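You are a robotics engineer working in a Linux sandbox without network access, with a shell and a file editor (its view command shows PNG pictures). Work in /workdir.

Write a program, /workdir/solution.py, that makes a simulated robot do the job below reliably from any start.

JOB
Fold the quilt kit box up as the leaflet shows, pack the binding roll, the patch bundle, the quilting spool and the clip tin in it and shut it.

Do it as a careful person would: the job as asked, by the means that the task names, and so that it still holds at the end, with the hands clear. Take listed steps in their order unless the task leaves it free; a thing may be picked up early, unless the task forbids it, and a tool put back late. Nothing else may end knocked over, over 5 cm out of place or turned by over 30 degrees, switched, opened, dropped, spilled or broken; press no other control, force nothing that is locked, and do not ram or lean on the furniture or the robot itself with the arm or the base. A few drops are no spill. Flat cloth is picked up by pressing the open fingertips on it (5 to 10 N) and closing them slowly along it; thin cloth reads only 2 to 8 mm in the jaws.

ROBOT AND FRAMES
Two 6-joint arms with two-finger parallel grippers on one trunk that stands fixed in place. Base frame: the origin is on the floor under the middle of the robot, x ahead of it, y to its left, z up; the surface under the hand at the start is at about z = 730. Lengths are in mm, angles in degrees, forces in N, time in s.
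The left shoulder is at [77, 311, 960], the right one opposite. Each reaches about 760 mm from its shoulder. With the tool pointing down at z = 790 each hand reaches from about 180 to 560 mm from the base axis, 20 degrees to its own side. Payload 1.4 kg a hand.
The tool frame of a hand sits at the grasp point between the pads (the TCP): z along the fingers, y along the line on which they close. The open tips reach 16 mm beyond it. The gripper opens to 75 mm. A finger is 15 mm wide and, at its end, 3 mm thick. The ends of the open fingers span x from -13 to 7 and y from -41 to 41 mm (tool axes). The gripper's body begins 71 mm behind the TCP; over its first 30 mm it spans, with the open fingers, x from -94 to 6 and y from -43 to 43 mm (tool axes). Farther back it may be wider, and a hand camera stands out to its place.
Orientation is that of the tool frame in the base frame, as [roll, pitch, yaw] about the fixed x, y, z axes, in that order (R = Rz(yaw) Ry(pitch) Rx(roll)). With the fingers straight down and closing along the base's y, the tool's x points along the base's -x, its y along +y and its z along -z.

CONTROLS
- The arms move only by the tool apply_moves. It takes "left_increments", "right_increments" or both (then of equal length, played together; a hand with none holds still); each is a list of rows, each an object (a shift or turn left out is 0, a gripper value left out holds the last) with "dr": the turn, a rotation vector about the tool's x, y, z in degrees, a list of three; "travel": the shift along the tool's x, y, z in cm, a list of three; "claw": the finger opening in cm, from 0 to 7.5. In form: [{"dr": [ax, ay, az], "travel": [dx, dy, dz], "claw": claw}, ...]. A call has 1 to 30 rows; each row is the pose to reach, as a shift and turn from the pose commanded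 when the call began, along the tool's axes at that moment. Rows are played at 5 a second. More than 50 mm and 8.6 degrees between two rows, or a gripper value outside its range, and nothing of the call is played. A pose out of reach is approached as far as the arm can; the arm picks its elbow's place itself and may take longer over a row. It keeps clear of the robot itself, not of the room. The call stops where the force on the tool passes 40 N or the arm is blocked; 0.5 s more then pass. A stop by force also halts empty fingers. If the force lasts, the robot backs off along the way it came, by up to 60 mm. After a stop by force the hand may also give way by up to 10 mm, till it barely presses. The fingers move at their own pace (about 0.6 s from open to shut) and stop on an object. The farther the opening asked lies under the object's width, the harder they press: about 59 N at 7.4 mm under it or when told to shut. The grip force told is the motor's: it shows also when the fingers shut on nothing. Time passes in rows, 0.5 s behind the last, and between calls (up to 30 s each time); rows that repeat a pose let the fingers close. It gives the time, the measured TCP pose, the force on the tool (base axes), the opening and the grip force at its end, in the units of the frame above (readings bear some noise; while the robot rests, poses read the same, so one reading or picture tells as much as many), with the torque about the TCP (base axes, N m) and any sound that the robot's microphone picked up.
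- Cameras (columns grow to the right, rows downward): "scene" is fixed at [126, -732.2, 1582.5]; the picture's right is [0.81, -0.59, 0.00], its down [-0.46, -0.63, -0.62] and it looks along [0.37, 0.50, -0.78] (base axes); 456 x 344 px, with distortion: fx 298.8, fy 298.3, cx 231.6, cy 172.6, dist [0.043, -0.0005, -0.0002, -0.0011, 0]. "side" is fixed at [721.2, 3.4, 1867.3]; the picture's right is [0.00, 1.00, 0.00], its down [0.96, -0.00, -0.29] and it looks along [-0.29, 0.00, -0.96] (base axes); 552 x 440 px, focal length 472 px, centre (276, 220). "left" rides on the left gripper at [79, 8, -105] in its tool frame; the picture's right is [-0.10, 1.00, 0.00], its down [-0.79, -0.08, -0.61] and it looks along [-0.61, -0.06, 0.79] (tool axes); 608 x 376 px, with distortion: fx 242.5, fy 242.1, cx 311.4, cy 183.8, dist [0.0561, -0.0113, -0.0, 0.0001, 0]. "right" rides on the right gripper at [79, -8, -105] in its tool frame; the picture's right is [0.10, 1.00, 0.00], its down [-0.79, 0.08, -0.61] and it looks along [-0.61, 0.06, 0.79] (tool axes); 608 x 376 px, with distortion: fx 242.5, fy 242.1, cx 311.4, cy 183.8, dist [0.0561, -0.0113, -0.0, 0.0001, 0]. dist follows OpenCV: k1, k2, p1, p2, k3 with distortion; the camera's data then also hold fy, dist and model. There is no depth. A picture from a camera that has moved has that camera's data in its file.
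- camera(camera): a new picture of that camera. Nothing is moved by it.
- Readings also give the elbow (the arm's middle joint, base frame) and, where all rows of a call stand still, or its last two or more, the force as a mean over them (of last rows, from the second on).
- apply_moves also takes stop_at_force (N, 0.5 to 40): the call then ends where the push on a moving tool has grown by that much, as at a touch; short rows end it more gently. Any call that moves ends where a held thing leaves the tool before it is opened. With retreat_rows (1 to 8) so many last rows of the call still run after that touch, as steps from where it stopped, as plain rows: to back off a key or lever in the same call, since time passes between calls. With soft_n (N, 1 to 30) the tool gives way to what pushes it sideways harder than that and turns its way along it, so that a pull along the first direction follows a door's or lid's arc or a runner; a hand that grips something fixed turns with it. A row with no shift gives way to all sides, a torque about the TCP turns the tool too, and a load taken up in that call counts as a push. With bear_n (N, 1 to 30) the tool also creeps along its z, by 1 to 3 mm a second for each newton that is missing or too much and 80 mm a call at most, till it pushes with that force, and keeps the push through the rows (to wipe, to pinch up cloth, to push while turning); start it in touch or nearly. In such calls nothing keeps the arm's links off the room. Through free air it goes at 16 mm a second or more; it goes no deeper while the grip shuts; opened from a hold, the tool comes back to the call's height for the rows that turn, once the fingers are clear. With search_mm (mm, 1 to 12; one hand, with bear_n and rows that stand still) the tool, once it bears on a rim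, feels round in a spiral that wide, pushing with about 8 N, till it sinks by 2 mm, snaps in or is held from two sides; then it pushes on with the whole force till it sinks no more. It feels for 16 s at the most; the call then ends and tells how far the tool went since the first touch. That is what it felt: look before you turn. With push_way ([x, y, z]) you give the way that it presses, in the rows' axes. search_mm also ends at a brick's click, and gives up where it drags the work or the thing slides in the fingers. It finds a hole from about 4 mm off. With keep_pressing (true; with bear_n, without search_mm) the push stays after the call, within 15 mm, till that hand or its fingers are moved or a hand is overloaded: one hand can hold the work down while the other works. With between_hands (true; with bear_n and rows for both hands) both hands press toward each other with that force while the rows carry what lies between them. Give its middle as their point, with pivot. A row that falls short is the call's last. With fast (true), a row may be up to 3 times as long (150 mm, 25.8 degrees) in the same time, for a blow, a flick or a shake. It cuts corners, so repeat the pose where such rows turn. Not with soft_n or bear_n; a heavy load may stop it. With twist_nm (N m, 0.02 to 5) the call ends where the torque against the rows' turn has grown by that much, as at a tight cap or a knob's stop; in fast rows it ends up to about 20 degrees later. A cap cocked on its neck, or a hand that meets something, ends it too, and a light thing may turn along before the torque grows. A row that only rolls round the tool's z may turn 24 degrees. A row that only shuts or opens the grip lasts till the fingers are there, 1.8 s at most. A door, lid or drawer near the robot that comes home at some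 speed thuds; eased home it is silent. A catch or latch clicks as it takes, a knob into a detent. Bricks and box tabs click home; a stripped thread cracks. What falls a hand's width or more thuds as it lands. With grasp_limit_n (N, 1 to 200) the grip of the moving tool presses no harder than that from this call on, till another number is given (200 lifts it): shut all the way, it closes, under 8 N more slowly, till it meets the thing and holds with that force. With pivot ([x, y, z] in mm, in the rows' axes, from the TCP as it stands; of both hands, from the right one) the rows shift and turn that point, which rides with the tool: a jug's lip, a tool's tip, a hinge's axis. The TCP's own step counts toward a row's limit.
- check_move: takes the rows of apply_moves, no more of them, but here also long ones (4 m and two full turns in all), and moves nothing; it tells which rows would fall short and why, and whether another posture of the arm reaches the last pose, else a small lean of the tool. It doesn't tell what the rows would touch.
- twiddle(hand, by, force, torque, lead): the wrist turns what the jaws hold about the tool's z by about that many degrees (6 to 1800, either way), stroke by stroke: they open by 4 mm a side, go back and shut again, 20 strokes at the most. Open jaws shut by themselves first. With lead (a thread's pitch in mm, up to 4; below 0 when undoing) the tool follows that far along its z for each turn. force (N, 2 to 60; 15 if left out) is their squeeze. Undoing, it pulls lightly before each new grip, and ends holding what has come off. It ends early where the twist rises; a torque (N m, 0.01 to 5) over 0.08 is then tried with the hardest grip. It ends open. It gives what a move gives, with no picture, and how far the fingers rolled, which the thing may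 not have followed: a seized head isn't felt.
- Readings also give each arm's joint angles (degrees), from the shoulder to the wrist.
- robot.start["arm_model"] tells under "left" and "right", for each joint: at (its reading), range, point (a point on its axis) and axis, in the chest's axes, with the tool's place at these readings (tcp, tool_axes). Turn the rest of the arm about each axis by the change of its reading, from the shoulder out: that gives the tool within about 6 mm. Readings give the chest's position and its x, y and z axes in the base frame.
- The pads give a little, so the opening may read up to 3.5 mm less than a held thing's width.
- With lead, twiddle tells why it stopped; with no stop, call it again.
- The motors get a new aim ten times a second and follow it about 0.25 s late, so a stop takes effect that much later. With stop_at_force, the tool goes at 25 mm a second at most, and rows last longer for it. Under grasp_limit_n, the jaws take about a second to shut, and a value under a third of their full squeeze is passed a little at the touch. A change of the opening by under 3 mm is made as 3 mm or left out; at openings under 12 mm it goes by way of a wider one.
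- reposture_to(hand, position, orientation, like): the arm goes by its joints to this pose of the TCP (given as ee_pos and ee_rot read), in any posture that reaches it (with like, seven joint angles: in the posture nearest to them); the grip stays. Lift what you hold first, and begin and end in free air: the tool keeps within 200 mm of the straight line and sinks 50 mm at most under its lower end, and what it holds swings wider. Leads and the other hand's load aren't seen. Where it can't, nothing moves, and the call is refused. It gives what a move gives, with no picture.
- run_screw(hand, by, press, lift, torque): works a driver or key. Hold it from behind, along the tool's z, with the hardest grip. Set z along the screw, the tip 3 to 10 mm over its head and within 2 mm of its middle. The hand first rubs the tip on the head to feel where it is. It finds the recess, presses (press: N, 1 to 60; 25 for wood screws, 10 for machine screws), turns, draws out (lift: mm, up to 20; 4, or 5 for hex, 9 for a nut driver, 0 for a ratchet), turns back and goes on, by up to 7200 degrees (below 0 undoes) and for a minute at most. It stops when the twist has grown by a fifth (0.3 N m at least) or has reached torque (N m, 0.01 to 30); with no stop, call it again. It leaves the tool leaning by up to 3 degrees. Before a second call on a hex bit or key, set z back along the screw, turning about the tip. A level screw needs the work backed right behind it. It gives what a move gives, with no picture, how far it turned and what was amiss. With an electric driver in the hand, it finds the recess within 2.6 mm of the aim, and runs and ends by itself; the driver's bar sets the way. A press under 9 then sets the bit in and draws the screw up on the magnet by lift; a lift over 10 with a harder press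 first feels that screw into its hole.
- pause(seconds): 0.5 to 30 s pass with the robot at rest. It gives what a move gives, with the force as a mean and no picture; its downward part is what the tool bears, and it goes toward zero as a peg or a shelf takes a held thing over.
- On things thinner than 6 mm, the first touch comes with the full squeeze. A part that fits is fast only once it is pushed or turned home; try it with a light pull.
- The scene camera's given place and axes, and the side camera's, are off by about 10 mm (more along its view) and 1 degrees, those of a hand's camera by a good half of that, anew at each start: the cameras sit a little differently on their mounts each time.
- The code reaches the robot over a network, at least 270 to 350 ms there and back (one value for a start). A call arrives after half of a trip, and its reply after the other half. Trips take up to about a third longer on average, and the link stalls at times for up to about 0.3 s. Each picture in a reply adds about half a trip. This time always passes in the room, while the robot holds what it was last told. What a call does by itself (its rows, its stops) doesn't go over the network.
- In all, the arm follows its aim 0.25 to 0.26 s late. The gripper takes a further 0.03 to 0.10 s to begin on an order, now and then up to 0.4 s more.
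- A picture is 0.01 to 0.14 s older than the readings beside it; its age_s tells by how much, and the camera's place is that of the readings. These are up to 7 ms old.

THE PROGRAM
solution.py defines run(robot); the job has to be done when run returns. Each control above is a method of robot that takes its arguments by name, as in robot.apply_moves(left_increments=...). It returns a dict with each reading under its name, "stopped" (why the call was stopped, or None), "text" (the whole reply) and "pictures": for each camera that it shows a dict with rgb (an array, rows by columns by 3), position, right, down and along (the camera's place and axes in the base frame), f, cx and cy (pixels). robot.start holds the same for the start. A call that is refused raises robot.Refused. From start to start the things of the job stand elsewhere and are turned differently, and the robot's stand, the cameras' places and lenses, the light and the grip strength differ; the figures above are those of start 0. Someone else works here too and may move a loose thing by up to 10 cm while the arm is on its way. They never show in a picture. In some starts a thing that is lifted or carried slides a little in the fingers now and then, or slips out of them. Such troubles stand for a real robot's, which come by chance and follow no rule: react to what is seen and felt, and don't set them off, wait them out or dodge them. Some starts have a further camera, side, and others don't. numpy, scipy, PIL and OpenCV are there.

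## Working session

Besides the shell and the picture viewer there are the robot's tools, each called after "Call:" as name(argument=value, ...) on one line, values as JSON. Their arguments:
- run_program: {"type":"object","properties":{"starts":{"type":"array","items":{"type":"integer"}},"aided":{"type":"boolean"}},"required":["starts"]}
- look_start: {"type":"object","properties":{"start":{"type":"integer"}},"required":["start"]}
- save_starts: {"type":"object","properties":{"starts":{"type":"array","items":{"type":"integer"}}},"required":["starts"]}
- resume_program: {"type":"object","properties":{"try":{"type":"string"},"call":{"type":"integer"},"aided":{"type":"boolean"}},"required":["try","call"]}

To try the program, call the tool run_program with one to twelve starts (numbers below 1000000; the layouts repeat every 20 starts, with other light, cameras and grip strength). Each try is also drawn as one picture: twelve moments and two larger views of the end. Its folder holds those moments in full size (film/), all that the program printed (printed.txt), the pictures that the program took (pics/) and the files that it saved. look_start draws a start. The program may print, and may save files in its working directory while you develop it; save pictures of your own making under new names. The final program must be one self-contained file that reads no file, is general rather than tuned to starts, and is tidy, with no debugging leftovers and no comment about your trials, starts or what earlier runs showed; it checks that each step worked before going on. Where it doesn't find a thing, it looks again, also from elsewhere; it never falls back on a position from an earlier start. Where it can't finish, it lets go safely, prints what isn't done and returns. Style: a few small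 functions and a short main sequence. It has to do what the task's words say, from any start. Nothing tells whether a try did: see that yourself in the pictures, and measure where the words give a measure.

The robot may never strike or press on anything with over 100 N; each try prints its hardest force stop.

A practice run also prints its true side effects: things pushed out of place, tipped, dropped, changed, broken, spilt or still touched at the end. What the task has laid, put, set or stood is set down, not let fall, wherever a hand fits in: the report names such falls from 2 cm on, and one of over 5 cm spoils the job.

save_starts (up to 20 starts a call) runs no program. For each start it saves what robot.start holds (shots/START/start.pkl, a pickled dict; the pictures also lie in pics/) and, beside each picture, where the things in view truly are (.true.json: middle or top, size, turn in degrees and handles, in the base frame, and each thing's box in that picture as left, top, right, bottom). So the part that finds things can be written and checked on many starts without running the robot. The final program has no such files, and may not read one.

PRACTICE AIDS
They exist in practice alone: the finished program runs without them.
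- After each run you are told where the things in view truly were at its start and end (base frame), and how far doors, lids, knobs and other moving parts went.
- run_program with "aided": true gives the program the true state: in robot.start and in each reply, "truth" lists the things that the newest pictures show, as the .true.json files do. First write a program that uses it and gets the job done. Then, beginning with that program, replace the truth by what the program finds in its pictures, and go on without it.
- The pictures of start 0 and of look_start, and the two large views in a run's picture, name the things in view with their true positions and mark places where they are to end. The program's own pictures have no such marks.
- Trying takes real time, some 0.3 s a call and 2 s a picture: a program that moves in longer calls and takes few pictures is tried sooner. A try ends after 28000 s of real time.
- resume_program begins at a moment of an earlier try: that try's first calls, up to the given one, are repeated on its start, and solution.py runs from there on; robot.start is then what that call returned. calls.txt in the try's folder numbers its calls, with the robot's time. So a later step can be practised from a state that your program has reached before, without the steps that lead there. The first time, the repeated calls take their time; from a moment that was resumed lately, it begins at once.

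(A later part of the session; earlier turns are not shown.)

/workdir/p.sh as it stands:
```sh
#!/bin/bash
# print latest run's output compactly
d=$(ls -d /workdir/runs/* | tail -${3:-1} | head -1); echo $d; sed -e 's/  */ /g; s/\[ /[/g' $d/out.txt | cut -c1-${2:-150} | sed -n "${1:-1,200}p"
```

Call:
resume_program(try="067_start16", call=290, aided=true)

```text
start 16: the program crashed; ended at 803 s after 128 calls; force stops 0; side effects: none; picture: runs/068_start16/film.png
truly, at the start (base frame, mm): quilt kit box middle [431.0, -170.0, 731.0], turned 176.0 degrees; binding roll middle [299.0, 189.0, 753.0], turned -90.0 degrees; quilt kit box inside top [431.0, -172.0, 733.0], turned 176.0 degrees; patch bundle middle [423.0, 125.0, 749.0], turned -86.0 degrees; quilting spool middle [326.0, 117.0, 755.0], turned -90.0 degrees; clip tin middle [401.0, 195.0, 747.0], turned -93.0 degrees; quilt kit box right front ear middle [321.0, -52.0, 731.0], turned to -0.0 degrees (shut 90.0, open 0.0); quilt kit box right side middle [313.0, -161.0, 731.0], turned to 0.0 degrees (shut 90.0, open 0.0); parts board middle [361.0, 157.0, 734.0], turned -90.0 degrees; quilt kit box front wall middle [439.0, -61.0, 731.0], turned to -0.0 degrees (shut 90.0, open 0.0); quilt kit box right back ear middle [305.0, -270.0, 731.0], turned to 0.0 degrees (shut 90.0, open 0.0); quilt kit box wall top middle [441.0, -33.0, 731.0], turned to -0.0 degrees (shut 90.0, open 0.0); quilt kit box inner wall middle [444.0, -5.0, 731.0], turned to -0.0 degrees (shut 90.0, open 0.0); quilt kit box back wall middle [423.0, -279.0, 731.0], turned to -0.0 degrees (shut 90.0, open 0.0); quilt kit box right lid wing middle [307.0, -378.0, 731.0], turned to 0.0 degrees (shut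 90.0, open 0.0); quilt kit box left front ear middle [558.0, -69.0, 731.0], turned to -0.0 degrees (shut 90.0, open 0.0)
truly, at the end (base frame, mm): quilt kit box middle [386.0, -226.0, 732.0], turned 179.0 degrees; binding roll middle [299.0, 189.0, 753.0], turned -90.0 degrees; quilt kit box inside top [386.0, -227.0, 733.0], turned 179.0 degrees; patch bundle middle [423.0, 125.0, 749.0], turned -86.0 degrees; quilting spool middle [326.0, 117.0, 755.0], turned -90.0 degrees; clip tin middle [401.0, 195.0, 747.0], turned -93.0 degrees; quilt kit box right side middle [292.0, -225.0, 757.0], turned to 89.4 degrees (shut 90.0, open 0.0); quilt kit box wall top middle [387.0, -145.0, 782.0], turned to 90.1 degrees (shut 90.0, open 0.0); quilt kit box right front ear middle [322.0, -144.0, 757.0], turned to 89.6 degrees (shut 90.0, open 0.0); quilt kit box right back ear middle [317.0, -315.0, 757.0], turned to 70.7 degrees (shut 90.0, open 0.0); quilt kit box front wall middle [387.0, -141.0, 757.0], turned to 89.4 degrees (shut 90.0, open 0.0); quilt kit box inner wall middle [386.0, -148.0, 757.0], turned to 89.1 degrees (shut 90.0, open 0.0); parts board middle [361.0, 157.0, 734.0], turned -90.0 degrees; quilt kit box back wall middle [384.0, -335.0, 732.0], turned to -0.0 degrees (shut 90.0, open 0.0); quilt kit box left back ear middle [453.0, -318.0, 757.0], turned to 66.2 degrees (shut 90.0, open 0.0); quilt kit box left side middle [479.0, -227.0, 757.0], turned to 89.2 degrees (shut 90.0, open 0.0)
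truly, parts that move: quilt kit box right front ear turns from 90 (shut) to 0 (open) degrees: -0 at the start, -0 to 104.3 on the way, 89.6 at the end; quilt kit box right side turns from 90 (shut) to 0 (open) degrees: 0 at the start, 0 to 90 on the way, 89.4 at the end; quilt kit box front wall turns from 90 (shut) to 0 (open) degrees: -0 at the start, -0 to 91.5 on the way, 89.4 at the end; quilt kit box right back ear turns from 90 (shut) to 0 (open) degrees: 0 at the start, 0 to 71.1 on the way, 70.7 at the end; quilt kit box wall top turns from 90 (shut) to 0 (open) degrees: -0 at the start, -0 to 97.3 on the way, 90.1 at the end; quilt kit box inner wall turns from 90 (shut) to 0 (open) degrees: -0 at the start, -0 to 108.3 on the way, 89.1 at the end; quilt kit box back wall turns from 90 (shut) to 0 (open) degrees: -0 at the start, -0.9 to 0.5 on the way, -0 at the end; quilt kit box right lid wing turns from 90 (shut) to 0 (open) degrees: 0 at the start, 0 to 133.7 on the way, 68.6 at the end
Traceback (most recent call last):
  File "solution.py", line 929, in run
    main(w)
    ~~~~^^^
  File "solution.py", line 936, in main
    raise_flap(w,R,'wing+',0,1);mark(w,'w2')
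    ~~~~~~~~~~^^^^^^^^^^^^^^^^^
  File "solution.py", line 697, in raise_flap
    c = lift_flap(world, arm, flap, along, hand, 35)
  File "solution.py", line 685, in lift_flap
    c = aim_at(world, arm, flap, along, hand)
  File "solution.py", line 617, in aim_at
    raise Failed('the box does not stay in sight')
<run_path>.Failed: the box does not stay in sight
```

```bash
cd /workdir && ./p.sh 1,80 230 | sed 's/ d \[.*\] *$//'
```

```text
/workdir/runs/068_start16
292 look r 54 0 [381.1 -224. 1.1] moved [1.1 -1.2 0.1] d [-1.1 1.2 -0.1] back ear-=61(71) back ear+=59(66)
298 pinch r [-86.9 -229.5 3.2] F [-6. -1. 19.] w 44.5 g 11 front=89 top=90 inner=89 side-=89 front ear-=90 back ear-=71 back ear+=66
300 roll 28 r [-91.7 -230.1 4. ] F [-1. 2. 15.] w 22.6 g 0 wing-=6
303 look r 55 0 [379.5 -224.5 0.9] moved [-1.6 -0.6 -0.3] d [-0.5 0.8 0.1] back ear-=61(71) back ear+=59(66)
307 pinch r [-86.9 -229. 3.2] F [-6. -1. 19.] w 44.1 g 12
310 roll 28 r [-89.5 -228. 4.3] F [-7. 0. 17.] w 39.8 g 7 wing-=33
313 look r 54 0 [379.3 -224.8 0.8] moved [-0.1 -0.3 -0. ] d [-0.4 2. 0.1] back ear-=61(71) back ear+=59(66)
318 pinch r [-87.9 -232.4 3. ] F [-7. -1. 18.] w 42.9 g 11 wing-=12
321 roll 48 r [-90.5 -230.6 5.5] F [-8. 2. 18.] w 37.4 g 10 wing-=65
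324 look r 46 0 [379.7 -224. 0.4] moved [0.3 0.8 -0.4] d [-0.7 1.3 0. ] back ear-=61(71) back ear+=59(66)
328 pinch r [-89.4 -231.6 2.9] F [-5. 1. 17.] w 35.9 g 9 wing-=32
331 roll 48 r [-89.1 -230.1 10.5] F [-5. 1. 16.] w 24.2 g 7 wing-=97
334 look r 40 0 [379. -223.8 -0.2] moved [-0.7 0.2 -0.6] d [-1. 2.1 0. ] back ear-=61(71) back ear+=59(66)
339 clamp 52 r [-89.5 -229.9 15.3] F [-4. 1. -1.] w 2.3 g 40 wing-=89 d [-1. -0.9 0. ] 1
340 dragged r [-89.9 -231.6 1.5] F [4. -3. -1.] w 2.3 g 40 d [-1. -0.9 0. ] 1
341 bend 46 r [-82.5 -232.4 0.2] F [-8. 2. 8.] w 2.3 g 40 wing-=134
342 push r [-81.8 -230.7 13.5] F [-7. 2. 14.] w 11.3 g 0 wing-=124
343 done r [-75.3 -233.1 59.6] F [-0. 1. -2.] w 25.7 g 0 wing-=69
MARK w1 343
345 look r 32 0 [388.8 -221.2 0.8] moved [9.8 2.6 1. ] d [-0.8 -1.5 0.2] back ear-=61(71) back ear+=59(66)
348 pinch r [87. -233.9 2.8] F [9. -3. 14.] w 46.0 g 7
349 roll 19 r [89.9 -234.3 3.2] F [3. -3. 14.] w 28.9 g 0
352 look r 31 0 [387.7 -221.9 0.5] moved [-1.1 -0.7 -0.3] d [-0.7 -0.8 0. ] back ear-=61(71) back ear+=59(66)
356 pinch r [87.4 -231.2 2.7] F [9. -1. 14.] w 44.1 g 10
358 roll 28 r [90.4 -231.4 3.4] F [4. -0. 14.] w 18.3 g 0 wing+=4
361 look r 25 0 [386.9 -222.8 0. ] moved [-0.8 -0.8 -0.4] d [-1. -1. -0.2] back ear-=61(71) back ear+=59(66)
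361 look r 25 0 [386.9 -222.8 0. ] moved [-0.8 -0.9 -0.4] d [-1. -1. -0.2] back ear-=61(71) back ear+=59(66)
363 look r 124 0 [387. -223.2 0.1] moved [-0.7 -1.3 -0.4] d [-1. -0.5 -0.2] back ear-=61(71) back ear+=59(66)
365 look r 32 0 [386.8 -224.1 -0.2] moved [-0.2 -0.9 -0.3] d [-0.9 0.4 0.1] back ear-=61(71) back ear+=59(66)
371 pinch r [88. -231.3 2.7] F [8. -3. 13.] w 44.5 g 11 side+=89
373 roll 28 r [90.3 -231.2 3.6] F [3. -1. 11.] w 19.5 g 0 wing+=6
376 look r 35 0 [385.9 -223.3 -0.5] moved [-1. 0.8 -0.3] d [-0.9 -1.5 -0. ] back ear-=61(71) back ear+=59(66)
382 pinch r [87.4 -233.2 2.7] F [7. -1. 14.] w 44.1 g 9
385 roll 48 r [88.2 -233.4 3.8] F [4. -0. 20.] w 38.2 g 15 wing+=54
388 look r 18 0 [385. -223.1 -0.7] moved [-0.9 0.2 -0.2] d [-0. -1.7 0.1] back ear-=61(71) back ear+=59(66)
388 look r 18 0 [384.9 -223.1 -0.7] moved [-1. 0.2 -0.2] d [0. -1.6 0. ] back ear-=61(71) back ear+=59(66)
390 look r 128 1 [385.3 -223.4 -0.6] moved [-0.6 -0.1 -0.1] d [-0.3 -1.4 -0.1] back ear-=61(71) back ear+=59(66)
392 look r 30 0 [385.3 -224.6 -1. ] moved [0. -1.2 -0.4] d [-0.3 -0.2 0.2] back ear-=61(71) back ear+=59(66)
398 pinch r [91.2 -231.7 2.6] F [7. -2. 14.] w 36.3 g 13 wing+=25
401 roll 48 r [88.3 -232.1 4. ] F [2. 1. 19.] w 33.9 g 10 wing+=78
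404 look r 22 0 [384.3 -223.4 -0.7] moved [-1. 1.1 0.3] d [0.6 -1.3 -0.1] back ear-=61(71) back ear+=59(66)
404 look r 22 0 [384.3 -223.4 -0.7] moved [-1. 1.1 0.3] d [0.7 -1.4 -0.1] back ear-=61(71) back ear+=59(66)
406 look r 129 0 [385.4 -223.6 -0.8] moved [0.1 0.9 0.2] d [-0.5 -1.2 0. ] back ear-=61(71) back ear+=59(66)
408 look r 21 0 [385.6 -225.3 -1.1] moved [0.2 -1.7 -0.3] d [-0.7 0.5 0.3] back ear-=61(71) back ear+=59(66)
408 look r 21 0 [385.6 -225.3 -1.1] moved [0.2 -1.7 -0.3] d [-0.7 0.5 0.3] back ear-=61(71) back ear+=59(66)
410 look r 129 0 [385.7 -223.4 -0.7] moved [0.3 0.2 0.1] d [-0.8 -1.3 -0. ] back ear-=61(71) back ear+=59(66)
412 look r 20 0 [384.9 -225. -1. ] moved [-0.8 -1.6 -0.3] d [0. 0.3 0.2] back ear-=61(71) back ear+=59(66)
412 look r 20 0 [384.9 -225.1 -1. ] moved [-0.9 -1.7 -0.3] d [0.1 0.4 0.2] back ear-=61(71) back ear+=59(66)
414 look r 128 0 [385.1 -223.8 -0.7] moved [-0.6 -0.4 0. ] d [-0.2 -1. -0.1] back ear-=61(71) back ear+=59(66)
416 look r 20 0 [384.9 -225.1 -1. ] moved [-0.3 -1.3 -0.3] d [0.1 0.4 0.3] back ear-=61(71) back ear+=59(66)
416 look r 20 0 [384.8 -225.2 -1. ] moved [-0.3 -1.4 -0.3] d [0.1 0.4 0.3] back ear-=61(71) back ear+=59(66)
418 look r 122 0 [385.5 -223.5 -0.7] moved [0.4 0.3 -0. ] d [-0.5 -1.3 -0.1] back ear-=61(71) back ear+=59(66)
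```

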